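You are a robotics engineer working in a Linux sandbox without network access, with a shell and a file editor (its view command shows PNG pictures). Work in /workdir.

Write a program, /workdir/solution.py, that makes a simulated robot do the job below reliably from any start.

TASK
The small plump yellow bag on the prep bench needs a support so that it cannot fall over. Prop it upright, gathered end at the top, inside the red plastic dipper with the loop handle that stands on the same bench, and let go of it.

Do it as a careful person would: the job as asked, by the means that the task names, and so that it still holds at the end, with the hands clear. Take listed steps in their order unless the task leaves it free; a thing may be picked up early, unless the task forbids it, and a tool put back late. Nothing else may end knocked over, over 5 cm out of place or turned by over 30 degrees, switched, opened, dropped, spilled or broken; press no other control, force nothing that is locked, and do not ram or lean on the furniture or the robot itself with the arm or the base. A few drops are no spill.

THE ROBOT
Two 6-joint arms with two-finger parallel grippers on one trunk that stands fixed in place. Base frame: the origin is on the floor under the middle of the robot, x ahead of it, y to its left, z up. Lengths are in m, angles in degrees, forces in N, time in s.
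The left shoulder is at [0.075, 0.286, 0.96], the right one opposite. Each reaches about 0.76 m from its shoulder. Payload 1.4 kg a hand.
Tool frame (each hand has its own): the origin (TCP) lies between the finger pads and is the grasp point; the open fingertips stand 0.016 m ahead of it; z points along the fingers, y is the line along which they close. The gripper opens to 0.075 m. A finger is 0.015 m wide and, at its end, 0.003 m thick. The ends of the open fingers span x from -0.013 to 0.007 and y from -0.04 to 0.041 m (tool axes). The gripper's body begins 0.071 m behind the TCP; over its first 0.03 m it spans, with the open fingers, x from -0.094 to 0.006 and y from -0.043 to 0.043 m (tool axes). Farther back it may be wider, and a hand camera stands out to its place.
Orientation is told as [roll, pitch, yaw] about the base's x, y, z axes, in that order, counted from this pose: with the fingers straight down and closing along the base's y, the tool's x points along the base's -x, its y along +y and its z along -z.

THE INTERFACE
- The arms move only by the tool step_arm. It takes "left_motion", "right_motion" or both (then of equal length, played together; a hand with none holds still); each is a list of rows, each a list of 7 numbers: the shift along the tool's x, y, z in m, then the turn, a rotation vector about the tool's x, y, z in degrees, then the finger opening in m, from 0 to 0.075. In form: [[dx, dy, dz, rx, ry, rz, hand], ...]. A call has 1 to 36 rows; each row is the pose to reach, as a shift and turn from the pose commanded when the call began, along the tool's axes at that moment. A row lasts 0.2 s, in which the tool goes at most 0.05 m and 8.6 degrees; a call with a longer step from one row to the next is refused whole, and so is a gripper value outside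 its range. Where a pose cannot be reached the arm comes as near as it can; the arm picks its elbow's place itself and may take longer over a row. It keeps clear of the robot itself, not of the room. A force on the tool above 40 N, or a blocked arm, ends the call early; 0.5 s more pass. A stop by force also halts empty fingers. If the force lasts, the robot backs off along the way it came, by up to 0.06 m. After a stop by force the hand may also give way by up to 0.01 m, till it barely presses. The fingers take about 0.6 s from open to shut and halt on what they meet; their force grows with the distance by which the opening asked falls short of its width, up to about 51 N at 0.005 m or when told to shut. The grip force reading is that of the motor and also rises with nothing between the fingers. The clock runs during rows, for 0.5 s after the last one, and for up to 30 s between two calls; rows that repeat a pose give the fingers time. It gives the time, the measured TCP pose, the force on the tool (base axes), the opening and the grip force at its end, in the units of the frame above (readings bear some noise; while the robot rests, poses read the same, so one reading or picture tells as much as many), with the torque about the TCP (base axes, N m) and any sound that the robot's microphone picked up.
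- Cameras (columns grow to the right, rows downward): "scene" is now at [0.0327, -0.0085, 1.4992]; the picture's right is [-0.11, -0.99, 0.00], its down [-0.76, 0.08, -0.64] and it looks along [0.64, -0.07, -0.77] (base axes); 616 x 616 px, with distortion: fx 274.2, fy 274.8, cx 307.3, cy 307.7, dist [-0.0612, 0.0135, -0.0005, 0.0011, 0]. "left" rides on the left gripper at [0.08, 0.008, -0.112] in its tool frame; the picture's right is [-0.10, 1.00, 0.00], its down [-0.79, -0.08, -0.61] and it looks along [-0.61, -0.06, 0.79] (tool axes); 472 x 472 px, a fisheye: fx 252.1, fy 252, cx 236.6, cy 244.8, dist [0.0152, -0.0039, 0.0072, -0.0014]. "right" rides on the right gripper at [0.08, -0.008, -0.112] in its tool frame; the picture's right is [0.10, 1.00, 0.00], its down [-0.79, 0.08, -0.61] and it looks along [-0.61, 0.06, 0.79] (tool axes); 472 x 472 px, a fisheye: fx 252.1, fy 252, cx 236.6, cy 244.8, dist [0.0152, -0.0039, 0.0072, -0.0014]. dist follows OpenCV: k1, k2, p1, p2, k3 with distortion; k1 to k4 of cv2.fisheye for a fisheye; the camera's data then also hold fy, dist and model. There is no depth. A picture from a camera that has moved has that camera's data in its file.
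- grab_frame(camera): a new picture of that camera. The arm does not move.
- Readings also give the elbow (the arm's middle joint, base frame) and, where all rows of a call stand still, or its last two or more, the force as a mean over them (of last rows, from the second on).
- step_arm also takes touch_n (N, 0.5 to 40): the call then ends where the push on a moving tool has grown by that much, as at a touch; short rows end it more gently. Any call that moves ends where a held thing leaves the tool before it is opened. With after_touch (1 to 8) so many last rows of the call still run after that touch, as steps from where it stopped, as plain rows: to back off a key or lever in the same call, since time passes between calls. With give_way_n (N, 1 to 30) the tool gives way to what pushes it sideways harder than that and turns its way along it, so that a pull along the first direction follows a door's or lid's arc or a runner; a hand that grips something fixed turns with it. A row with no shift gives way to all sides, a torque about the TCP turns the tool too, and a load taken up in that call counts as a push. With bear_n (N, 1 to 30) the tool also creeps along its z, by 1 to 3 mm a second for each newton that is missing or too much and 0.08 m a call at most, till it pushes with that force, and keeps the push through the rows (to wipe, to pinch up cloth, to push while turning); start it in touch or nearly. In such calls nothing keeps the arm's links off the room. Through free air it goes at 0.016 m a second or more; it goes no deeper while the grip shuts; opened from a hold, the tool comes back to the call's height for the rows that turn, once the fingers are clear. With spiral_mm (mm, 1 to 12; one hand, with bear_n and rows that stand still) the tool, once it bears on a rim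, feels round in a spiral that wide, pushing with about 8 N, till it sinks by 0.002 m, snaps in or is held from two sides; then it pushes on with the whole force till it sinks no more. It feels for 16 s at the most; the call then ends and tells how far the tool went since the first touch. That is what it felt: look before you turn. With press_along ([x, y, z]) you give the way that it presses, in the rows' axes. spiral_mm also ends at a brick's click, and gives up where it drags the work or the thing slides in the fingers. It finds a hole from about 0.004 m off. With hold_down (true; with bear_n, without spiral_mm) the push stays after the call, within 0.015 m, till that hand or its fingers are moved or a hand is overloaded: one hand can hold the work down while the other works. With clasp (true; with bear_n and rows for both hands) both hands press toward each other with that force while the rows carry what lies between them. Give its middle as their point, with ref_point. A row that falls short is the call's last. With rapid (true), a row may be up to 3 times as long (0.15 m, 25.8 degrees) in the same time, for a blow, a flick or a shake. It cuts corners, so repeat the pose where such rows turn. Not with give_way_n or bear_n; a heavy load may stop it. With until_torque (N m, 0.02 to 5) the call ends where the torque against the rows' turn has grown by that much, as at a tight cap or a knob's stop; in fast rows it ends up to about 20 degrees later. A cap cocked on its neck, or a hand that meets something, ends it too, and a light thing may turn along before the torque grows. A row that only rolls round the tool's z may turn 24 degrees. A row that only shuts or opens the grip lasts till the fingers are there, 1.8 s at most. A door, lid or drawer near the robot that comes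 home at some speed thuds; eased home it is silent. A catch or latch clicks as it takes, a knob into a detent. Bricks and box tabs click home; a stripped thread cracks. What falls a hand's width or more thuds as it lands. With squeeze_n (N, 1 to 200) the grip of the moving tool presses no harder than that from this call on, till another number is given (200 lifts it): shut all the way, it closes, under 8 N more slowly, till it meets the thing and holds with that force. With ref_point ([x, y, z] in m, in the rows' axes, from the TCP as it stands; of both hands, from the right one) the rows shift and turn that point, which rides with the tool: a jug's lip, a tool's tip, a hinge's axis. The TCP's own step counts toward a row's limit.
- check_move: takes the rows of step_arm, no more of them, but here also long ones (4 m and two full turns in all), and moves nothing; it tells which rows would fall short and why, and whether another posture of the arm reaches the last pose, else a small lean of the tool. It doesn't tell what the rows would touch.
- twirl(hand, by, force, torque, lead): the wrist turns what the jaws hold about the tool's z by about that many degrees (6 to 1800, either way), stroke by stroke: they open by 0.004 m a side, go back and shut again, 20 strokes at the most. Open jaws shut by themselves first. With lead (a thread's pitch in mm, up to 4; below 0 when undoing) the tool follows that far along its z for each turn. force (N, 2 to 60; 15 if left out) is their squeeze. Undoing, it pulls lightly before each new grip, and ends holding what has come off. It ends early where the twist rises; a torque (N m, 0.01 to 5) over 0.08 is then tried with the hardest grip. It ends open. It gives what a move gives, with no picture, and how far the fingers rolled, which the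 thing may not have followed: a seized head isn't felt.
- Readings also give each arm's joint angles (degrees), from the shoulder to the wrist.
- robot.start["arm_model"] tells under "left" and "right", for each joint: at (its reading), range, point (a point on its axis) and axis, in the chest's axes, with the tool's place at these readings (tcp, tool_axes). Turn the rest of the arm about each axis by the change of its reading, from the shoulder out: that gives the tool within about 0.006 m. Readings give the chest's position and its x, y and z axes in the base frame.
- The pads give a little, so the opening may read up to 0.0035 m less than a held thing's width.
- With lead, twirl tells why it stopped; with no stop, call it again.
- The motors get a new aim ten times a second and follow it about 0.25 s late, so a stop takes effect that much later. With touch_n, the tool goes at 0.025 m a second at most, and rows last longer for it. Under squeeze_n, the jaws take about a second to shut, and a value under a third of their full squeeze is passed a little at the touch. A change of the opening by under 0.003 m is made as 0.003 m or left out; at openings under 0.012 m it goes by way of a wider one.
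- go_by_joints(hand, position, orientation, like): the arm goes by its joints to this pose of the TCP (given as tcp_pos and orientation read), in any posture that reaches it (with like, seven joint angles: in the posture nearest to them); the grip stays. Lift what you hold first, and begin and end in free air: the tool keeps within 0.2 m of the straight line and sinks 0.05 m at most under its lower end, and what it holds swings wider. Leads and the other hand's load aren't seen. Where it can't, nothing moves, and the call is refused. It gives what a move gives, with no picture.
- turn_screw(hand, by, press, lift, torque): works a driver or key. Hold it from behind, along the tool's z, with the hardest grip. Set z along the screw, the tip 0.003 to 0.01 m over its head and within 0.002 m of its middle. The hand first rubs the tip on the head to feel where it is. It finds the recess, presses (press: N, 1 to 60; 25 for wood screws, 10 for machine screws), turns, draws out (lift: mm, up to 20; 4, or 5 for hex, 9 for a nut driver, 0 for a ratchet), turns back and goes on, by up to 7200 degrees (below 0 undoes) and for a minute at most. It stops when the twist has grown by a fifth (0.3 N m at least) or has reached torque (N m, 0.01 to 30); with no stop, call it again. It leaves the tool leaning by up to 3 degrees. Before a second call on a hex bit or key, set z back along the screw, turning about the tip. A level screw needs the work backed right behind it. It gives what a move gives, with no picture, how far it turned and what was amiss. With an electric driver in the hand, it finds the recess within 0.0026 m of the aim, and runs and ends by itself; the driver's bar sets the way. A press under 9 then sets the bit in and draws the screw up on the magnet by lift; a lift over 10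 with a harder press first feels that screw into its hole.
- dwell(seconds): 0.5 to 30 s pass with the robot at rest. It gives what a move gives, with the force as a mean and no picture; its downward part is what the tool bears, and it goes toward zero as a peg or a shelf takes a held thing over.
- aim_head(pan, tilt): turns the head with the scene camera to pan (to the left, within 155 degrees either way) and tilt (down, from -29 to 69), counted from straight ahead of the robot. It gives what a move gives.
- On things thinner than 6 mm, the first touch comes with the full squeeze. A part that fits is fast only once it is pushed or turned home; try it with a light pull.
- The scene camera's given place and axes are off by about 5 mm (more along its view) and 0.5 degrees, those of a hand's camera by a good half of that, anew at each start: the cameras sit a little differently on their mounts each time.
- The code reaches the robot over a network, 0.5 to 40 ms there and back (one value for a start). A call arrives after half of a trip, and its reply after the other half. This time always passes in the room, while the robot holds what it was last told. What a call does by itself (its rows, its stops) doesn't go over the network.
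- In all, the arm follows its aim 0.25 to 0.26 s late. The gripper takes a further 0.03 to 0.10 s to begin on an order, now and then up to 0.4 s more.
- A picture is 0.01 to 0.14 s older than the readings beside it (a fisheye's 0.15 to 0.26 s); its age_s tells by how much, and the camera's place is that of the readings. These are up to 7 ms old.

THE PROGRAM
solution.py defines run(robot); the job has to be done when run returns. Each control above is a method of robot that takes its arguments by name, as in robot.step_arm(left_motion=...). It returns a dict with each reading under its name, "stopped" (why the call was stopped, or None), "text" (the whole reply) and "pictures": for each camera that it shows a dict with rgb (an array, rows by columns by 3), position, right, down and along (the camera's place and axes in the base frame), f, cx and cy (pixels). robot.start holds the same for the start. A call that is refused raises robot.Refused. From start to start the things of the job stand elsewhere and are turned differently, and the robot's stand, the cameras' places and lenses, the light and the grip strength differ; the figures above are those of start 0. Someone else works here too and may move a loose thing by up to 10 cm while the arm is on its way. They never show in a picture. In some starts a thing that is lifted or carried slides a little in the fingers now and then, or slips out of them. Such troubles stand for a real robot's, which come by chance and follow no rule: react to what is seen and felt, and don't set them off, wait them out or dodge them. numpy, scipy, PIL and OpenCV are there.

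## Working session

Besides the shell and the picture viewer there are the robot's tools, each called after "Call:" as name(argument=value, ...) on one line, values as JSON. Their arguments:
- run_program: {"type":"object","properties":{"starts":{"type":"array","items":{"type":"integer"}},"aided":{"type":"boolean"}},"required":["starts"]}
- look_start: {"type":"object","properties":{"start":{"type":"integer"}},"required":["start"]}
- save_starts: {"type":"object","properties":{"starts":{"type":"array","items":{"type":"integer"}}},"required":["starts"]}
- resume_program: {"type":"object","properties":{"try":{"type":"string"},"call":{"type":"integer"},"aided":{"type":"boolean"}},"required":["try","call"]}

Start 0 reads:
t: 0.0
left_tcp_pos: [0.263, 0.0717, 1.0008]
left_orientation: [0.6, 0.3, -0.3]
left_wrist_force: [-0.5, -0.6, 0.0]
left_torque: [0.01, -0.01, -0.01]
left_opening: 0.0749
left_grasp_force: 0.1
left_joint angles: [42.9, 14.9, 0.0, 83.0, 82.7, 90.3, 42.7]
left_elbow: [0.1239, 0.2401, 1.2149]
right_tcp_pos: [0.2741, -0.1892, 1.0275]
right_orientation: [0.4, 0.1, -0.2]
right_wrist_force: [-0.3, -0.9, -0.5]
right_torque: [-0.01, 0.0, -0.01]
right_opening: 0.0749
right_grasp_force: 0.1
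right_joint angles: [22.9, 2.7, 0.0, 91.0, 86.2, 89.6, 23.1]
right_elbow: [0.0898, -0.2871, 1.2241]
chest position: [-0.0, -0.0001, 0.9599]
chest axes: [[1.0, -0.0004, 0.0], [0.0004, 1.0, 0.0], [0.0, 0.0, 1.0]]
head pan, tilt: [-6.2, 50.2]
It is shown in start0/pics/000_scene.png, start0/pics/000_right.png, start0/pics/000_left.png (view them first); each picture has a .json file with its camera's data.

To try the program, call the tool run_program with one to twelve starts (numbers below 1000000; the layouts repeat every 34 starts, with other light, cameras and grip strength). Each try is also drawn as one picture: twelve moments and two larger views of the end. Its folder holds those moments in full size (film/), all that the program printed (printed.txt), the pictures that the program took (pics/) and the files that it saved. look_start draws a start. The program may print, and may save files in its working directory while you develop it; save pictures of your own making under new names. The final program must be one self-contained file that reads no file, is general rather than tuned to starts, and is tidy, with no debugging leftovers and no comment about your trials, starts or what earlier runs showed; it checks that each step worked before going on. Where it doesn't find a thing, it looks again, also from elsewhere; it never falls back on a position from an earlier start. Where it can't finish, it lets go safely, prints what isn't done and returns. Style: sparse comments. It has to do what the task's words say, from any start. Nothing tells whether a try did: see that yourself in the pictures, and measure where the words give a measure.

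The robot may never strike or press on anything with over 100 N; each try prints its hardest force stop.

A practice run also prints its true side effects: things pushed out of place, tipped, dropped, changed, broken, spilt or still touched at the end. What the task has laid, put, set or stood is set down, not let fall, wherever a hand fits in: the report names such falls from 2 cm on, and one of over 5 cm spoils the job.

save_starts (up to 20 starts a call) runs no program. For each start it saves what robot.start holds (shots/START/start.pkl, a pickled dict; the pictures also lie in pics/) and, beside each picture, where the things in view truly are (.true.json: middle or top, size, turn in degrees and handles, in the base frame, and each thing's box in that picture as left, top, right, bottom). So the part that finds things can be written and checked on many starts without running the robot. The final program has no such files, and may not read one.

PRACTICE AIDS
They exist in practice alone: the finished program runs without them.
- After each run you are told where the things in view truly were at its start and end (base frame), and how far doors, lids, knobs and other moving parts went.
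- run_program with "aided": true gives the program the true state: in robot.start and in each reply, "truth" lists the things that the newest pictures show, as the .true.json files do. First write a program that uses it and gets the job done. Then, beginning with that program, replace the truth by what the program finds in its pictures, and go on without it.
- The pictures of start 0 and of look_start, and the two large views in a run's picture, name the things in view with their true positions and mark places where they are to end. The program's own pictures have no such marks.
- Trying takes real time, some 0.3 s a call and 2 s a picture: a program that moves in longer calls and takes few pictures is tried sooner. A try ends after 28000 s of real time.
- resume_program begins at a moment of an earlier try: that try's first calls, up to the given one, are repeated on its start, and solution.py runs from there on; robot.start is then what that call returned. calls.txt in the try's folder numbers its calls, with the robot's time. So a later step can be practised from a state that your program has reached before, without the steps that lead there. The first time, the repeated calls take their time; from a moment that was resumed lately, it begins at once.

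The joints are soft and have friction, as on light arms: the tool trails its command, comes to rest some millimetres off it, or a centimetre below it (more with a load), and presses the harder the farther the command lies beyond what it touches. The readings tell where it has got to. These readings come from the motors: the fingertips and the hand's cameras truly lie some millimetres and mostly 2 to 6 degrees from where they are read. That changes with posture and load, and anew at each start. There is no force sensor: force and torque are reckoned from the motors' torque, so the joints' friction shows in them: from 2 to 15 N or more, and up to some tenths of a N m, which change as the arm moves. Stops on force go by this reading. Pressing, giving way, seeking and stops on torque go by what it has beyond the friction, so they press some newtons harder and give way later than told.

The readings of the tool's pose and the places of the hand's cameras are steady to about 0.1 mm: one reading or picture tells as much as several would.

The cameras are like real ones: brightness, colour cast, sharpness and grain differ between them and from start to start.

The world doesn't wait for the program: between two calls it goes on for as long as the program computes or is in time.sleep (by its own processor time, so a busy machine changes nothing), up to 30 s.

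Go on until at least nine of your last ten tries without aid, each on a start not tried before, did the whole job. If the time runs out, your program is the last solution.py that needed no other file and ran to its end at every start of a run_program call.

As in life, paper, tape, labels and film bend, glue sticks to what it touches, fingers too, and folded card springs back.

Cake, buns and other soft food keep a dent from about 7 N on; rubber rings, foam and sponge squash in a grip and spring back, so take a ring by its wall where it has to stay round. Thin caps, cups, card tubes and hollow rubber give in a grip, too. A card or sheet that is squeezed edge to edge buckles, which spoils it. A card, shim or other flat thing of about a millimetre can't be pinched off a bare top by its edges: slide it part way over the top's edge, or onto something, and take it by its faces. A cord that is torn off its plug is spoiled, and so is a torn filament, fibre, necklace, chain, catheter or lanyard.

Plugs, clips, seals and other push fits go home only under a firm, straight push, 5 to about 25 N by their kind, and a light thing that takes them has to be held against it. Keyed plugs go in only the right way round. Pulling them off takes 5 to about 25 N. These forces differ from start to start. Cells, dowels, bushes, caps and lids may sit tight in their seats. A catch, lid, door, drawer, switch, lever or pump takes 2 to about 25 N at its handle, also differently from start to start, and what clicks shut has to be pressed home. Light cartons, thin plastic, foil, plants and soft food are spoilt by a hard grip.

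```bash
cd /workdir; ls -laR . | head -50; cat start0/pics/*.json; nproc; python3 -c "import cv2, scipy, numpy, sys; print(cv2.__version__, scipy.__version__, numpy.__version__, sys.version)"; pip list 2>/dev/null
```

```text
.:
total 16
drwxr-xr-x  4 agent agent 4096 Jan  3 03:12 .
drwxr-xr-x 22 root  root  4096 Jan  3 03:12 ..
drwxr-xr-x  2 agent agent 4096 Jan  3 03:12 pics
drwxr-xr-x  3 agent agent 4096 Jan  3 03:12 start0

./pics:
total 8
drwxr-xr-x 2 agent agent 4096 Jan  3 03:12 .
drwxr-xr-x 4 agent agent 4096 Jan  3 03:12 ..

./start0:
total 12
drwxr-xr-x 3 agent agent 4096 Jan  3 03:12 .
drwxr-xr-x 4 agent agent 4096 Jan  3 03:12 ..
drwxr-xr-x 2 agent agent 4096 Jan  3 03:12 pics

./start0/pics:
total 1072
drwxr-xr-x 2 agent agent   4096 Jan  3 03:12 .
drwxr-xr-x 3 agent agent   4096 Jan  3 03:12 ..
-rw-r--r-- 1 agent agent    275 Jan  1  1970 000_left.json
-rw-r--r-- 1 agent agent 285509 Jan  1  1970 000_left.png
-rw-r--r-- 1 agent agent    273 Jan  1  1970 000_right.json
-rw-r--r-- 1 agent agent 255414 Jan  1  1970 000_right.png
-rw-r--r-- 1 agent agent    279 Jan  1  1970 000_scene.json
-rw-r--r-- 1 agent agent 530535 Jan  1  1970 000_scene.png
{"position": [0.1835, 0.0788, 1.1137], "right": [0.1023, 0.9947, 0.011], "down": [0.7884, -0.0877, 0.6088], "along": [0.6067, -0.0537, -0.7932], "f": 252.1, "cx": 236.6, "cy": 244.8, "fy": 252.0, "dist": [0.0152, -0.0039, 0.0072, -0.0014], "model": "fisheye", "age_s": 0.194}{"position": [0.1941, -0.197, 1.1381], "right": [-0.0942, 0.9955, 0.008], "down": [0.7877, 0.0697, 0.612], "along": [0.6087, 0.0638, -0.7908], "f": 252.1, "cx": 236.6, "cy": 244.8, "fy": 252.0, "dist": [0.0152, -0.0039, 0.0072, -0.0014], "model": "fisheye", "age_s": 0.237}{"position": [0.0327, -0.0085, 1.4992], "right": [-0.1088, -0.9941, 0.0], "down":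 [-0.7635, 0.0836, -0.6404], "along": [0.6366, -0.0697, -0.7681], "f": 274.2, "cx": 307.3, "cy": 307.7, "fy": 274.8, "dist": [-0.0612, 0.0135, -0.0005, 0.0011, 0], "model": "radial", "age_s": 0.063}2
4.12.0 1.16.1 2.3.5 3.13.15 (main, Aug  5 2026, 12:25:43) [GCC 15.3.0]
```

View /workdir/start0/pics/000_scene.png

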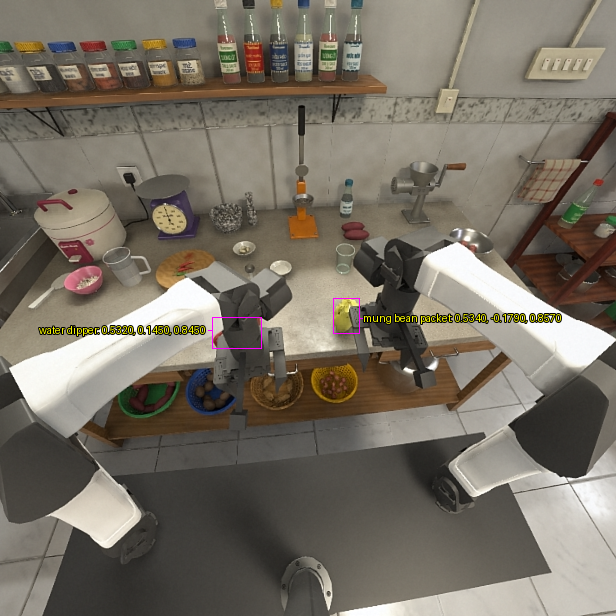

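View /workdir/start0/pics/000_right.png

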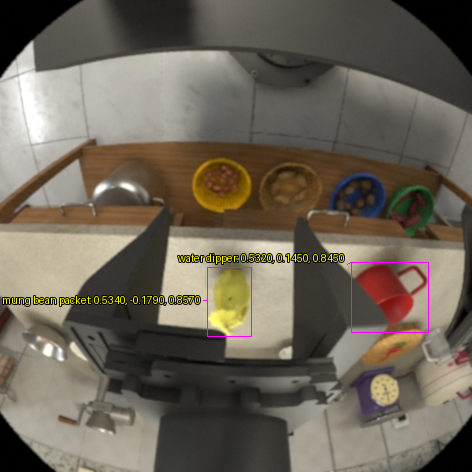

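View /workdir/start0/pics/000_left.png

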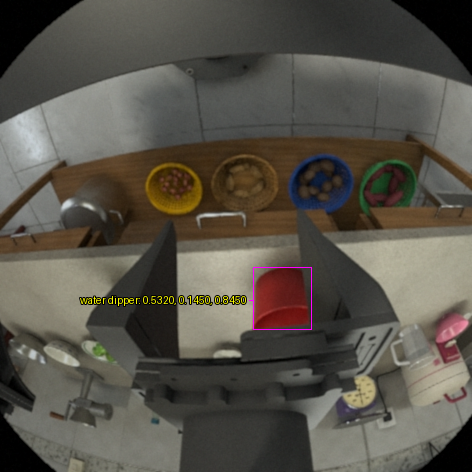

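Call:
save_starts(starts=[0,1,2,3,4,5,6,7,8,9,10,11,12,13,14,15,16,17,18,19])

```text
shots/0: start.pkl, pics/000_scene.true.json, pics/000_right.true.json, pics/000_left.true.json
shots/1: start.pkl, pics/000_scene.true.json, pics/000_right.true.json, pics/000_left.true.json
shots/2: start.pkl, pics/000_scene.true.json, pics/000_right.true.json, pics/000_left.true.json
shots/3: start.pkl, pics/000_scene.true.json, pics/000_right.true.json, pics/000_left.true.json
shots/4: start.pkl, pics/000_scene.true.json, pics/000_right.true.json, pics/000_left.true.json
shots/5: start.pkl, pics/000_scene.true.json, pics/000_right.true.json, pics/000_left.true.json
shots/6: start.pkl, pics/000_scene.true.json, pics/000_right.true.json, pics/000_left.true.json
shots/7: start.pkl, pics/000_scene.true.json, pics/000_right.true.json, pics/000_left.true.json
shots/8: start.pkl, pics/000_scene.true.json, pics/000_right.true.json, pics/000_left.true.json
shots/9: start.pkl, pics/000_scene.true.json, pics/000_right.true.json, pics/000_left.true.json
shots/10: start.pkl, pics/000_scene.true.json, pics/000_right.true.json, pics/000_left.true.json
shots/11: start.pkl, pics/000_scene.true.json, pics/000_right.true.json, pics/000_left.true.json
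shots/12: start.pkl, pics/000_scene.true.json, pics/000_right.true.json, pics/000_left.true.json
shots/13: start.pkl, pics/000_scene.true.json, pics/000_right.true.json, pics/000_left.true.json
shots/14: start.pkl, pics/000_scene.true.json, pics/000_right.true.json, pics/000_left.true.json
shots/15: start.pkl, pics/000_scene.true.json, pics/000_right.true.json, pics/000_left.true.json
shots/16: start.pkl, pics/000_scene.true.json, pics/000_right.true.json, pics/000_left.true.json
shots/17: start.pkl, pics/000_scene.true.json, pics/000_right.true.json, pics/000_left.true.json
shots/18: start.pkl, pics/000_scene.true.json, pics/000_right.true.json, pics/000_left.true.json
shots/19: start.pkl, pics/000_scene.true.json, pics/000_right.true.json, pics/000_left.true.json
```

```bash
cd /workdir; ls shots/0 shots/0/pics; cat shots/0/pics/*.true.json; python3 -c "
import pickle, pprint
d=pickle.load(open('shots/0/start.pkl','rb'))
for k,v in d.items():
    if k=='pictures':
        for c,p in v.items(): print(c,{a:(b if a!='rgb' else b.shape) for a,b in p.items()})
    else: print(k, ':', v)
"
```

```text
shots/0:
pics
start.pkl

shots/0/pics:
000_left.json
000_left.png
000_left.true.json
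000_right.json
000_right.png
000_right.true.json
000_scene.json
000_scene.png
000_scene.true.json
{"time_s": 0.0, "things": [{"name": "mung bean packet", "centre": [0.534, -0.179, 0.857], "size": [0.07, 0.06, 0.115], "yaw": -66.0, "tilt": 0, "foot_top_z": [0.8, 0.915]}, {"name": "water dipper", "centre": [0.532, 0.145, 0.845], "size": [0.167, 0.12, 0.09], "yaw": 138.0, "tilt": 0, "foot_top_z": [0.8, 0.89], "box": [253, 267, 311, 329]}]}{"time_s": 0.0, "things": [{"name": "mung bean packet", "centre": [0.534, -0.179, 0.857], "size": [0.07, 0.06, 0.115], "yaw": -66.0, "tilt": 0, "foot_top_z": [0.8, 0.915], "box": [207, 267, 251, 336]}, {"name": "water dipper", "centre": [0.532, 0.145, 0.845], "size": [0.167, 0.12, 0.09], "yaw": 138.0, "tilt": 0, "foot_top_z": [0.8, 0.89], "box": [351, 262, 428, 332]}]}{"time_s": 0.0, "things": [{"name": "mung bean packet", "centre": [0.534, -0.179, 0.857], "size": [0.07, 0.06, 0.115], "yaw": -66.0, "tilt": 0, "foot_top_z": [0.8, 0.915], "box": [333, 298, 359, 333]}, {"name": "water dipper", "centre": [0.532, 0.145, 0.845], "size": [0.167, 0.12, 0.09], "yaw": 138.0, "tilt": 0, "foot_top_z": [0.8, 0.89], "box": [212, 317, 261, 348]}]}stopped : None
text : t: 0.0
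left_tcp_pos: [0.263, 0.0717, 1.0008]
left_orientation: [0.6, 0.3, -0.3]
left_wrist_force: [-0.5, -0.6, 0.0]
left_torque: [0.01, -0.01, -0.01]
left_opening: 0.0749
left_grasp_force: 0.1
left_joint angles: [42.9, 14.9, 0.0, 83.0, 82.7, 90.3, 42.7]
left_elbow: [0.1239, 0.2401, 1.2149]
right_tcp_pos: [0.2741, -0.1892, 1.0275]
right_orientation: [0.4, 0.1, -0.2]
right_wrist_force: [-0.3, -0.9, -0.5]
right_torque: [-0.01, 0.0, -0.01]
right_opening: 0.0749
right_grasp_force: 0.1
right_joint angles: [22.9, 2.7, 0.0, 91.0, 86.2, 89.6, 23.1]
right_elbow: [0.0898, -0.2871, 1.2241]
chest position: [-0.0, -0.0001, 0.9599]
chest axes: [[1.0, -0.0004, 0.0], [0.0004, 1.0, 0.0], [0.0, 0.0, 1.0]]
head pan, tilt: [-6.2, 50.2]
t : 0.0
left_tcp_pos : [0.263, 0.0717, 1.0008]
left_orientation : [0.6, 0.3, -0.3]
left_wrist_force : [-0.5, -0.6, 0.0]
left_torque : [0.01, -0.01, -0.01]
left_opening : 0.0749
left_grasp_force : 0.1
left_joint angles : [42.9, 14.9, 0.0, 83.0, 82.7, 90.3, 42.7]
left_elbow : [0.1239, 0.2401, 1.2149]
right_tcp_pos : [0.2741, -0.1892, 1.0275]
right_orientation : [0.4, 0.1, -0.2]
right_wrist_force : [-0.3, -0.9, -0.5]
right_torque : [-0.01, 0.0, -0.01]
right_opening : 0.0749
right_grasp_force : 0.1
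right_joint angles : [22.9, 2.7, 0.0, 91.0, 86.2, 89.6, 23.1]
right_elbow : [0.0898, -0.2871, 1.2241]
chest position : [-0.0, -0.0001, 0.9599]
chest axes : [[1.0, -0.0004, 0.0], [0.0004, 1.0, 0.0], [0.0, 0.0, 1.0]]
head pan, tilt : [-6.2, 50.2]
scene {'position': array([ 0.0327, -0.0085,  1.4992]), 'right': array([-0.1088, -0.9941,  0.    ]), 'down': array([-0.7635,  0.0836, -0.6404]), 'along': array([ 0.6366, -0.0697, -0.7681]), 'f': 274.2, 'cx': 307.3, 'cy': 307.7, 'fy': 274.8, 'dist': array([-0.0612,  0.0135, -0.0005,  0.0011,  0.    ]), 'model': 'radial', 'age_s': 0.063, 'rgb': (616, 616, 3)}
right {'position': array([ 0.1941, -0.197 ,  1.1381]), 'right': array([-0.0942,  0.9955,  0.008 ]), 'down': array([0.7877, 0.0697, 0.612 ]), 'along': array([ 0.6087,  0.0638, -0.7908]), 'f': 252.1, 'cx': 236.6, 'cy': 244.8, 'fy': 252.0, 'dist': array([ 0.0152, -0.0039,  0.0072, -0.0014]), 'model': 'fisheye', 'age_s': 0.237, 'rgb': (472, 472, 3)}
left {'position': array([0.1835, 0.0788, 1.1137]), 'right': array([0.1023, 0.9947, 0.011 ]), 'down': array([ 0.7884, -0.0877,  0.6088]), 'along': array([ 0.6067, -0.0537, -0.7932]), 'f': 252.1, 'cx': 236.6, 'cy': 244.8, 'fy': 252.0, 'dist': array([ 0.0152, -0.0039,  0.0072, -0.0014]), 'model': 'fisheye', 'age_s': 0.194, 'rgb': (472, 472, 3)}
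arm_model : {'left': {'at': [42.93, 14.92, 0.0, 82.98, 82.72, 90.3, 42.69], 'range': [[-148.0, 173.0], [-88.0, 118.0], [0.0, 0.0], [2.0, 175.0], [-88.0, 88.0], [2.0, 178.0], [-118.0, 118.0]], 'point': [[0.06, 0.3, -0.0409], [0.0746, 0.2864, 0.0], [0.0746, 0.2864, 0.0], [0.1244, 0.2401, 0.2551], [0.3081, 0.0692, 0.2809], [0.3365, 0.0428, 0.2065], [0.3074, 0.0701, 0.1716]], 'axis': [[0.0, 0.0, -1.0], [0.6811, 0.7322, 0.0], [0.0, 0.0, 0.0], [0.6811, 0.7322, 0.0], [0.6811, 0.7322, 0.0], [0.7322, -0.681, -0.0108], [0.0044, -0.0112, 0.9999]], 'slides': [False, False, False, False, False, False, False], 'tcp': [0.2628, 0.0718, 0.0408], 'tool_axes': [[-1.0, 0.0041, 0.0044], [0.0041, 0.9999, 0.0111], [-0.0044, 0.0112, -0.9999]]}, 'right': {'at': [22.95, 2.71, 0.0, 91.02, 86.23, 89.55, 23.1], 'range': [[-148.0, 173.0], [-88.0, 118.0], [0.0, 0.0], [2.0, 175.0], [-88.0, 88.0], [2.0, 178.0], [-118.0, 118.0]], 'point': [[0.06, -0.3, -0.0409], [0.0784, -0.2922, 0.0], [0.0784, -0.2922, 0.0], [0.0899, -0.2873, 0.2637], [0.3186, -0.1905, 0.3076], [0.3551, -0.1751, 0.2336], [0.3186, -0.1902, 0.1983]], 'axis': [[0.0, 0.0, 1.0], [-0.3899, 0.9208, 0.0], [0.0, 0.0, 0.0], [-0.3899, 0.9208, 0.0], [-0.3899, 0.9208, 0.0], [-0.9208, -0.3899, -0.0006], [-0.0025, 0.0075, -1.0]], 'slides': [False, False, False, False, False, False, False], 'tcp': [0.2743, -0.1891, 0.0674], 'tool_axes': [[-1.0, 0.0026, 0.0025], [0.0026, 1.0, 0.0075], [-0.0025, 0.0075, -1.0]]}}
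```

```bash
cd /workdir; cat > tab.py <<'E'
import json,pickle,glob,os
for s in sorted(int(x) for x in os.listdir('shots')):
    d=pickle.load(open(f'shots/{s}/start.pkl','rb'))
    T={}
    for c in ['scene','left','right']:
        for t in json.load(open(f'shots/{s}/pics/000_{c}.true.json'))['things']:
            T.setdefault(t['name'],dict(t,vis=''))
            if 'box' in t: T[t['name']]['vis']+=c[0]
    print(s, d['head pan, tilt'], d['left_tcp_pos'], d['right_tcp_pos'], d['chest position'])
    for n,t in T.items(): print('    ',n,t['centre'],t['size'],t['yaw'],t['tilt'],t['foot_top_z'],t['vis'])
E
python3 tab.py
cat > mont.py <<'E'
import sys,cv2,numpy as np
def mont(ims,cols,sz=None):
    if sz: ims=[cv2.resize(i,sz,interpolation=cv2.INTER_AREA if sz[0]<i.shape[1] else cv2.INTER_CUBIC) for i in ims]
    while len(ims)%cols: ims.append(np.zeros_like(ims[0]))
    return np.vstack([np.hstack(ims[i:i+cols]) for i in range(0,len(ims),cols)])
if __name__=='__main__':
    out,cols,w=sys.argv[1],int(sys.argv[2]),int(sys.argv[3])
    cv2.imwrite(out,mont([cv2.imread(f) for f in sys.argv[4:]],cols,(w,w)))
E
mkdir -p v; python3 mont.py v/m1.png 3 616 shots/{1,2,3,4,5,6}/pics/000_scene.png
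```

```text
0 [-6.2, 50.2] [0.263, 0.0717, 1.0008] [0.2741, -0.1892, 1.0275] [-0.0, -0.0001, 0.9599]
     mung bean packet [0.534, -0.179, 0.857] [0.07, 0.06, 0.115] -66.0 0 [0.8, 0.915] sr
     water dipper [0.532, 0.145, 0.845] [0.167, 0.12, 0.09] 138.0 0 [0.8, 0.89] slr
1 [-8.6, 57.7] [0.2641, 0.0621, 1.0018] [0.2918, -0.1591, 1.001] [0.0, -0.0002, 0.96]
     mung bean packet [0.611, -0.191, 0.857] [0.07, 0.06, 0.115] -139.0 0 [0.8, 0.915] sr
     water dipper [0.588, 0.138, 0.845] [0.167, 0.12, 0.09] -87.0 0 [0.8, 0.89] slr
2 [7.2, 50.2] [0.2611, 0.0789, 1.0007] [0.2793, -0.1816, 1.0013] [0.0002, 0.0, 0.96]
     mung bean packet [0.631, -0.185, 0.857] [0.07, 0.06, 0.115] -25.0 0 [0.8, 0.915] sr
     water dipper [0.522, 0.07, 0.845] [0.167, 0.12, 0.09] -77.0 0 [0.8, 0.89] slr
3 [14.9, 46.9] [0.3029, 0.1368, 1.0017] [0.2913, -0.1608, 1.001] [0.0, -0.0, 0.96]
     mung bean packet [0.516, -0.061, 0.857] [0.07, 0.06, 0.115] 155.0 0 [0.8, 0.915] slr
     water dipper [0.599, 0.124, 0.845] [0.167, 0.12, 0.09] 89.0 0 [0.8, 0.89] slr
4 [-8.0, 58.9] [0.3013, 0.1481, 1.0012] [0.2957, -0.1543, 1.0016] [0.0002, 0.0, 0.9601]
     mung bean packet [0.51, -0.067, 0.857] [0.07, 0.06, 0.115] -146.0 0 [0.8, 0.915] sr
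     water dipper [0.577, 0.086, 0.845] [0.167, 0.12, 0.09] -4.0 0 [0.8, 0.89] slr
5 [14.5, 54.7] [0.2606, 0.077, 1.0017] [0.2546, -0.4728, 1.0016] [0.0, -0.0001, 0.96]
     mung bean packet [0.508, -0.113, 0.857] [0.07, 0.06, 0.115] -96.0 0 [0.8, 0.915] srTraceback (most recent call last):
  File "/workdir/tab.py", line 10, in <module>
    for n,t in T.items(): print('    ',n,t['centre'],t['size'],t['yaw'],t['tilt'],t['foot_top_z'],t['vis'])
                                         ~^^^^^^^^^^
KeyError: 'centre'
```

View /workdir/v/m1.png

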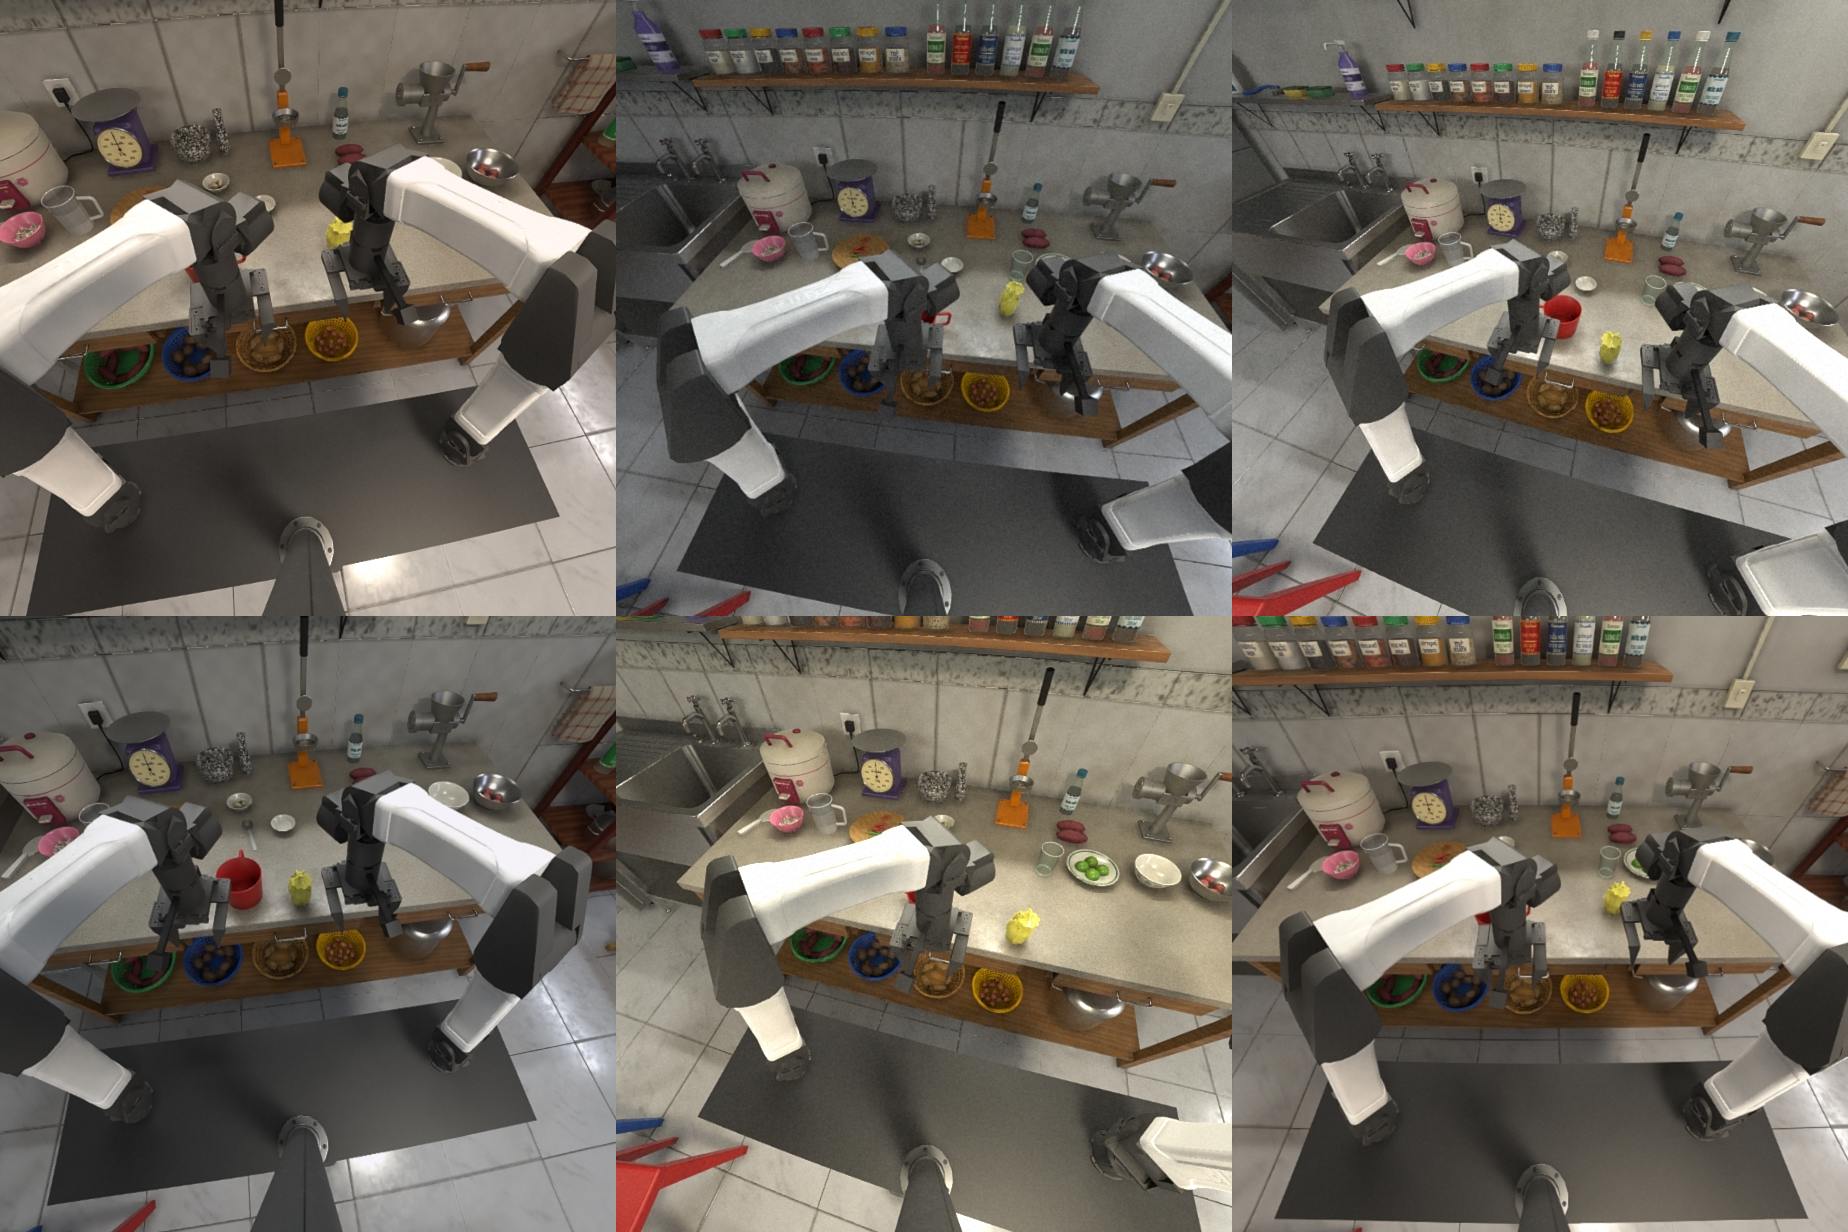

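```bash
cd /workdir; cat shots/5/pics/*.true.json; echo; cat > tab.py <<'E'
import json,pickle,glob,os
for s in sorted(int(x) for x in os.listdir('shots')):
    d=pickle.load(open(f'shots/{s}/start.pkl','rb'))
    T={}
    for c in ['scene','left','right']:
        for t in json.load(open(f'shots/{s}/pics/000_{c}.true.json'))['things']:
            T.setdefault(t['name'],dict(t,vis=''))
            if 'box' in t: T[t['name']]['vis']+=c[0]
    print(s, d['head pan, tilt'], d['left_tcp_pos'], d['right_tcp_pos'], d['left_orientation'], d['right_orientation'], d['pictures']['scene']['f'], d['pictures']['scene']['rgb'].shape, d['pictures']['left']['rgb'].shape,d['pictures']['left']['f'])
    for n,t in T.items(): print('    ',list(t.values()))
E
python3 tab.py
```

```text
{"time_s": 0.0, "things": [{"name": "mung bean packet", "centre": [0.508, -0.113, 0.857], "size": [0.07, 0.06, 0.115], "yaw": -96.0, "tilt": 0, "foot_top_z": [0.8, 0.915]}, {"name": "dipper", "top": [0.541, 0.143, 0.804], "size": [0.075, 0.075], "yaw": 66.0}, {"name": "water dipper", "centre": [0.551, 0.164, 0.845], "size": [0.167, 0.12, 0.09], "yaw": 66.0, "tilt": 0, "foot_top_z": [0.8, 0.89], "box": [258, 273, 316, 328]}]}{"time_s": 0.0, "things": [{"name": "mung bean packet", "centre": [0.508, -0.113, 0.857], "size": [0.07, 0.06, 0.115], "yaw": -96.0, "tilt": 0, "foot_top_z": [0.8, 0.915], "box": [392, 275, 438, 343]}, {"name": "dipper", "top": [0.541, 0.143, 0.804], "size": [0.075, 0.075], "yaw": 66.0}, {"name": "water dipper", "centre": [0.551, 0.164, 0.845], "size": [0.167, 0.12, 0.09], "yaw": 66.0, "tilt": 0, "foot_top_z": [0.8, 0.89], "box": [447, 278, 504, 340]}]}{"time_s": 0.0, "things": [{"name": "mung bean packet", "centre": [0.508, -0.113, 0.857], "size": [0.07, 0.06, 0.115], "yaw": -96.0, "tilt":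 0, "foot_top_z": [0.8, 0.915], "box": [389, 292, 424, 329]}, {"name": "dipper", "top": [0.541, 0.143, 0.804], "size": [0.075, 0.075], "yaw": 66.0}, {"name": "water dipper", "centre": [0.551, 0.164, 0.845], "size": [0.167, 0.12, 0.09], "yaw": 66.0, "tilt": 0, "foot_top_z": [0.8, 0.89], "box": [288, 275, 299, 289]}]}
0 [-6.2, 50.2] [0.263, 0.0717, 1.0008] [0.2741, -0.1892, 1.0275] [0.6, 0.3, -0.3] [0.4, 0.1, -0.2] 274.2 (616, 616, 3) (472, 472, 3) 252.1
     ['mung bean packet', [0.534, -0.179, 0.857], [0.07, 0.06, 0.115], -66.0, 0, [0.8, 0.915], [333, 298, 359, 333], 'sr']
     ['water dipper', [0.532, 0.145, 0.845], [0.167, 0.12, 0.09], 138.0, 0, [0.8, 0.89], [212, 317, 261, 348], 'slr']
1 [-8.6, 57.7] [0.2641, 0.0621, 1.0018] [0.2918, -0.1591, 1.001] [-0.5, 0.3, -0.2] [0.4, 0.1, 0.0] 319.7 (616, 616, 3) (472, 472, 3) 252.1
     ['mung bean packet', [0.611, -0.191, 0.857], [0.07, 0.06, 0.115], -139.0, 0, [0.8, 0.915], [326, 217, 352, 249], 'sr']
     ['water dipper', [0.588, 0.138, 0.845], [0.167, 0.12, 0.09], -87.0, 0, [0.8, 0.89], [184, 256, 247, 284], 'slr']
2 [7.2, 50.2] [0.2611, 0.0789, 1.0007] [0.2793, -0.1816, 1.0013] [0.8, 0.3, -0.2] [0.5, 0.0, -0.1] 275.3 (616, 616, 3) (472, 472, 3) 252.1
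     ['mung bean packet', [0.631, -0.185, 0.857], [0.07, 0.06, 0.115], -25.0, 0, [0.8, 0.915], [382, 281, 408, 317], 'sr']
     ['water dipper', [0.522, 0.07, 0.845], [0.167, 0.12, 0.09], -77.0, 0, [0.8, 0.89], [305, 312, 336, 326], 'slr']
3 [14.9, 46.9] [0.3029, 0.1368, 1.0017] [0.2913, -0.1608, 1.001] [-0.5, 0.1, -0.2] [0.3, 0.1, 0.0] 264.8 (616, 616, 3) (472, 472, 3) 252.1
     ['mung bean packet', [0.516, -0.061, 0.857], [0.07, 0.06, 0.115], 155.0, 0, [0.8, 0.915], [366, 331, 390, 364], 'slr']
     ['water dipper', [0.599, 0.124, 0.845], [0.167, 0.12, 0.09], 89.0, 0, [0.8, 0.89], [307, 295, 350, 339], 'slr']
4 [-8.0, 58.9] [0.3013, 0.1481, 1.0012] [0.2957, -0.1543, 1.0016] [0.5, -0.6, 0.0] [0.7, -0.3, 0.0] 299.7 (616, 616, 3) (472, 472, 3) 252.1
     ['mung bean packet', [0.51, -0.067, 0.857], [0.07, 0.06, 0.115], -146.0, 0, [0.8, 0.915], [288, 254, 313, 291], 'sr']
     ['water dipper', [0.577, 0.086, 0.845], [0.167, 0.12, 0.09], -4.0, 0, [0.8, 0.89], [216, 233, 263, 294], 'slr']
5 [14.5, 54.7] [0.2606, 0.077, 1.0017] [0.2546, -0.4728, 1.0016] [-0.5, 0.1, -0.3] [-0.7, 0.1, -0.3] 291.1 (616, 616, 3) (472, 472, 3) 252.1
     ['mung bean packet', [0.508, -0.113, 0.857], [0.07, 0.06, 0.115], -96.0, 0, [0.8, 0.915], [389, 292, 424, 329], 'sr']
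     ['dipper', [0.541, 0.143, 0.804], [0.075, 0.075], 66.0, '']
     ['water dipper', [0.551, 0.164, 0.845], [0.167, 0.12, 0.09], 66.0, 0, [0.8, 0.89], [288, 275, 299, 289], 'slr']
6 [-0.1, 52.1] [0.2695, 0.047, 1.0024] [0.3245, -0.2235, 1.0009] [-0.1, -0.4, -0.2] [0.3, 0.0, 0.0] 285.0 (616, 616, 3) (472, 472, 3) 252.1
     ['mung bean packet', [0.626, -0.229, 0.857], [0.07, 0.06, 0.115], -127.0, 0, [0.8, 0.915], [371, 265, 399, 299], 'slr']
     ['water dipper', [0.565, 0.104, 0.845], [0.167, 0.12, 0.09], -71.0, 0, [0.8, 0.89], [242, 289, 299, 310], 'slr']
7 [-12.8, 46.2] [0.2691, 0.041, 1.0023] [0.2908, -0.1608, 1.0011] [-0.6, 0.1, -0.3] [0.4, 0.1, 0.2] 319.5 (616, 616, 3) (472, 472, 3) 252.1
     ['mung bean packet', [0.508, -0.139, 0.857], [0.07, 0.06, 0.115], -53.0, 0, [0.8, 0.915], [299, 323, 322, 365], 'sr']
     ['water dipper', [0.557, 0.039, 0.845], [0.167, 0.12, 0.09], 147.0, 0, [0.8, 0.89], [241, 327, 266, 350], 'slr']
8 [-1.8, 47.1] [0.2651, 0.0698, 1.0017] [0.2868, -0.1711, 1.0011] [-0.1, -0.5, -0.2] [0.3, 0.0, -0.3] 324.6 (616, 616, 3) (472, 472, 3) 252.1
     ['mung bean packet', [0.623, -0.154, 0.857], [0.07, 0.06, 0.115], -165.0, 0, [0.8, 0.915], [347, 289, 372, 328], 'sr']
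     ['water dipper', [0.534, 0.113, 0.845], [0.167, 0.12, 0.09], 148.0, 0, [0.8, 0.89], [273, 321, 286, 339], 'slr']
9 [-17.6, 42.7] [0.2536, 0.0965, 1.0007] [0.3056, -0.1441, 1.0049] [-0.1, 0.5, -0.2] [0.3, -1.4, 0.0] 255.6 (616, 616, 3) (472, 472, 3) 252.1
     ['mung bean packet', [0.556, -0.084, 0.857], [0.07, 0.06, 0.115], -155.0, 0, [0.8, 0.915], [266, 333, 285, 364], 'slr']
     ['water dipper', [0.611, 0.108, 0.845], [0.167, 0.12, 0.09], 117.0, 0, [0.8, 0.89], [217, 324, 239, 369], 'sl']
10 [13.3, 45.3] [0.306, 0.1295, 1.0019] [0.3046, -0.1332, 1.0013] [-0.5, 0.0, -0.3] [0.3, 0.1, 0.0] 263.6 (616, 616, 3) (472, 472, 3) 252.1
     ['mung bean packet', [0.585, -0.105, 0.857], [0.07, 0.06, 0.115], 35.0, 0, [0.8, 0.915], [375, 321, 397, 356], 'sr']
     ['water dipper', [0.605, 0.161, 0.845], [0.167, 0.12, 0.09], -175.0, 0, [0.8, 0.89], [299, 300, 324, 329], 'slr']
11 [-0.5, 38.0] [0.308, 0.1243, 1.0013] [0.2969, -0.1506, 1.0015] [-0.2, 0.3, -0.3] [0.4, 0.0, 0.1] 310.8 (616, 616, 3) (472, 472, 3) 252.1
     ['mung bean packet', [0.689, -0.054, 0.857], [0.07, 0.06, 0.115], 175.0, 0, [0.8, 0.915], [314, 330, 334, 367], 'slr']
     ['water dipper', [0.578, 0.131, 0.845], [0.167, 0.12, 0.09], -107.0, 0, [0.8, 0.89], [241, 354, 287, 394], 'slr']
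12 [-9.0, 64.8] [0.2696, 0.0481, 1.002] [0.3138, -0.2381, 1.0015] [-0.1, -0.6, -0.3] [0.5, -0.1, -0.1] 249.0 (616, 616, 3) (472, 472, 3) 252.1
     ['mung bean packet', [0.536, -0.18, 0.857], [0.07, 0.06, 0.115], 177.0, 0, [0.8, 0.915], [324, 220, 344, 254], 'sr']
     ['water dipper', [0.564, 0.092, 0.845], [0.167, 0.12, 0.09], 13.0, 0, [0.8, 0.89], [257, 227, 268, 242], 'slr']
13 [9.5, 52.2] [0.2618, 0.0814, 1.0016] [0.2854, -0.1737, 1.0012] [0.1, -0.4, -0.2] [0.4, 0.0, -0.2] 343.9 (616, 616, 3) (472, 472, 3) 252.1
     ['mung bean packet', [0.582, -0.131, 0.857], [0.07, 0.06, 0.115], -83.0, 0, [0.8, 0.915], [390, 275, 427, 318], 'sr']
     ['water dipper', [0.632, 0.135, 0.845], [0.167, 0.12, 0.09], 0.0, 0, [0.8, 0.89], [311, 287, 319, 302], 'slr']
14 [-4.7, 37.9] [0.2621, 0.083, 1.0015] [0.3122, -0.2392, 1.0233] [-0.2, -0.7, 0.0] [0.0, 0.5, -0.1] 313.1 (616, 616, 3) (472, 472, 3) 252.1
     ['mung bean packet', [0.645, -0.189, 0.857], [0.07, 0.06, 0.115], 40.0, 0, [0.8, 0.915], [339, 336, 363, 376], 'slr']
     ['water dipper', [0.607, 0.114, 0.845], [0.167, 0.12, 0.09], 90.0, 0, [0.8, 0.89], [243, 376, 272, 403], 'slr']
15 [1.9, 42.2] [0.2686, 0.0437, 1.002] [0.2335, -0.4934, 0.9997] [-0.5, 0.1, -0.2] [-0.8, 0.1, -0.1] 317.0 (616, 616, 3) (472, 472, 3) 252.1
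     ['mung bean packet', [0.653, -0.203, 0.857], [0.07, 0.06, 0.115], -124.0, 0, [0.8, 0.915], [371, 315, 400, 352], 'sr']
     ['dipper', [0.525, 0.103, 0.804], [0.075, 0.075], 28.0, '']
     ['water dipper', [0.546, 0.114, 0.845], [0.167, 0.12, 0.09], 28.0, 0, [0.8, 0.89], [248, 369, 261, 375], 'slr']
16 [4.7, 48.2] [0.3006, 0.144, 1.0014] [0.3098, -0.125, 1.0014] [-0.5, 0.1, 0.0] [-0.3, -0.3, 0.3] 290.7 (616, 616, 3) (472, 472, 3) 252.1
     ['mung bean packet', [0.599, -0.092, 0.857], [0.07, 0.06, 0.115], -105.0, 0, [0.8, 0.915], [342, 295, 370, 330], 'sr']
     ['water dipper', [0.543, 0.275, 0.845], [0.167, 0.12, 0.09], 67.0, 0, [0.8, 0.89], [203, 306, 219, 328], 'slr']
17 [12.3, 52.2] [0.3039, 0.1354, 1.0017] [0.3003, -0.1431, 1.0016] [-0.5, 0.0, -0.2] [0.5, 0.0, 0.1] 304.5 (616, 616, 3) (472, 472, 3) 252.1
     ['mung bean packet', [0.63, -0.089, 0.857], [0.07, 0.06, 0.115], 97.0, 0, [0.8, 0.915], [377, 265, 403, 306], 'sr']
     ['water dipper', [0.637, 0.139, 0.845], [0.167, 0.12, 0.09], -23.0, 0, [0.8, 0.89], [298, 254, 328, 300], 'slr']
18 [-6.2, 48.2] [0.2511, 0.1029, 1.0274] [0.2929, -0.161, 1.0009] [-0.3, 0.3, -0.3] [-0.3, -0.2, 0.1] 326.4 (616, 616, 3) (472, 472, 3) 252.1
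     ['mung bean packet', [0.593, -0.132, 0.857], [0.07, 0.06, 0.115], -166.0, 0, [0.8, 0.915], [319, 293, 342, 332], 'sr']
     ['water dipper', [0.576, 0.114, 0.845], [0.167, 0.12, 0.09], 69.0, 0, [0.8, 0.89], [215, 302, 267, 355], 'slr']
19 [-8.9, 60.5] [0.2643, 0.0696, 1.0015] [0.3296, -0.2168, 1.0001] [0.0, -0.3, -0.3] [0.4, -0.2, -0.2] 309.7 (616, 616, 3) (472, 472, 3) 252.1
     ['mung bean packet', [0.648, -0.13, 0.857], [0.07, 0.06, 0.115], -107.0, 0, [0.8, 0.915], [300, 198, 328, 239], 'sr']
     ['water dipper', [0.577, 0.051, 0.845], [0.167, 0.12, 0.09], -83.0, 0, [0.8, 0.89], [229, 230, 280, 268], 'slr']
```

```bash
cd /workdir; python3 - <<'E'
import json,cv2,numpy as np
from mont import mont
ims=[];ims2=[]
for s in range(20):
  for c in ['scene','right']:
    im=cv2.imread(f'shots/{s}/pics/000_{c}.png')
    for t in json.load(open(f'shots/{s}/pics/000_{c}.true.json'))['things']:
        if t['name'].startswith('mung') and 'box' in t:
            l,tp,r,b=t['box'];cx,cy=(l+r)//2,(tp+b)//2; h=32 if c=='scene' else 45
            p=cv2.copyMakeBorder(im,h,h,h,h,0)[cy:cy+2*h,cx:cx+2*h]
            if c=='right': p=p[::-1,::-1]
            ims.append(p)
cv2.imwrite('v/m2.png',mont(ims,8,(230,230)))
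E
```

```text
(no output)
```

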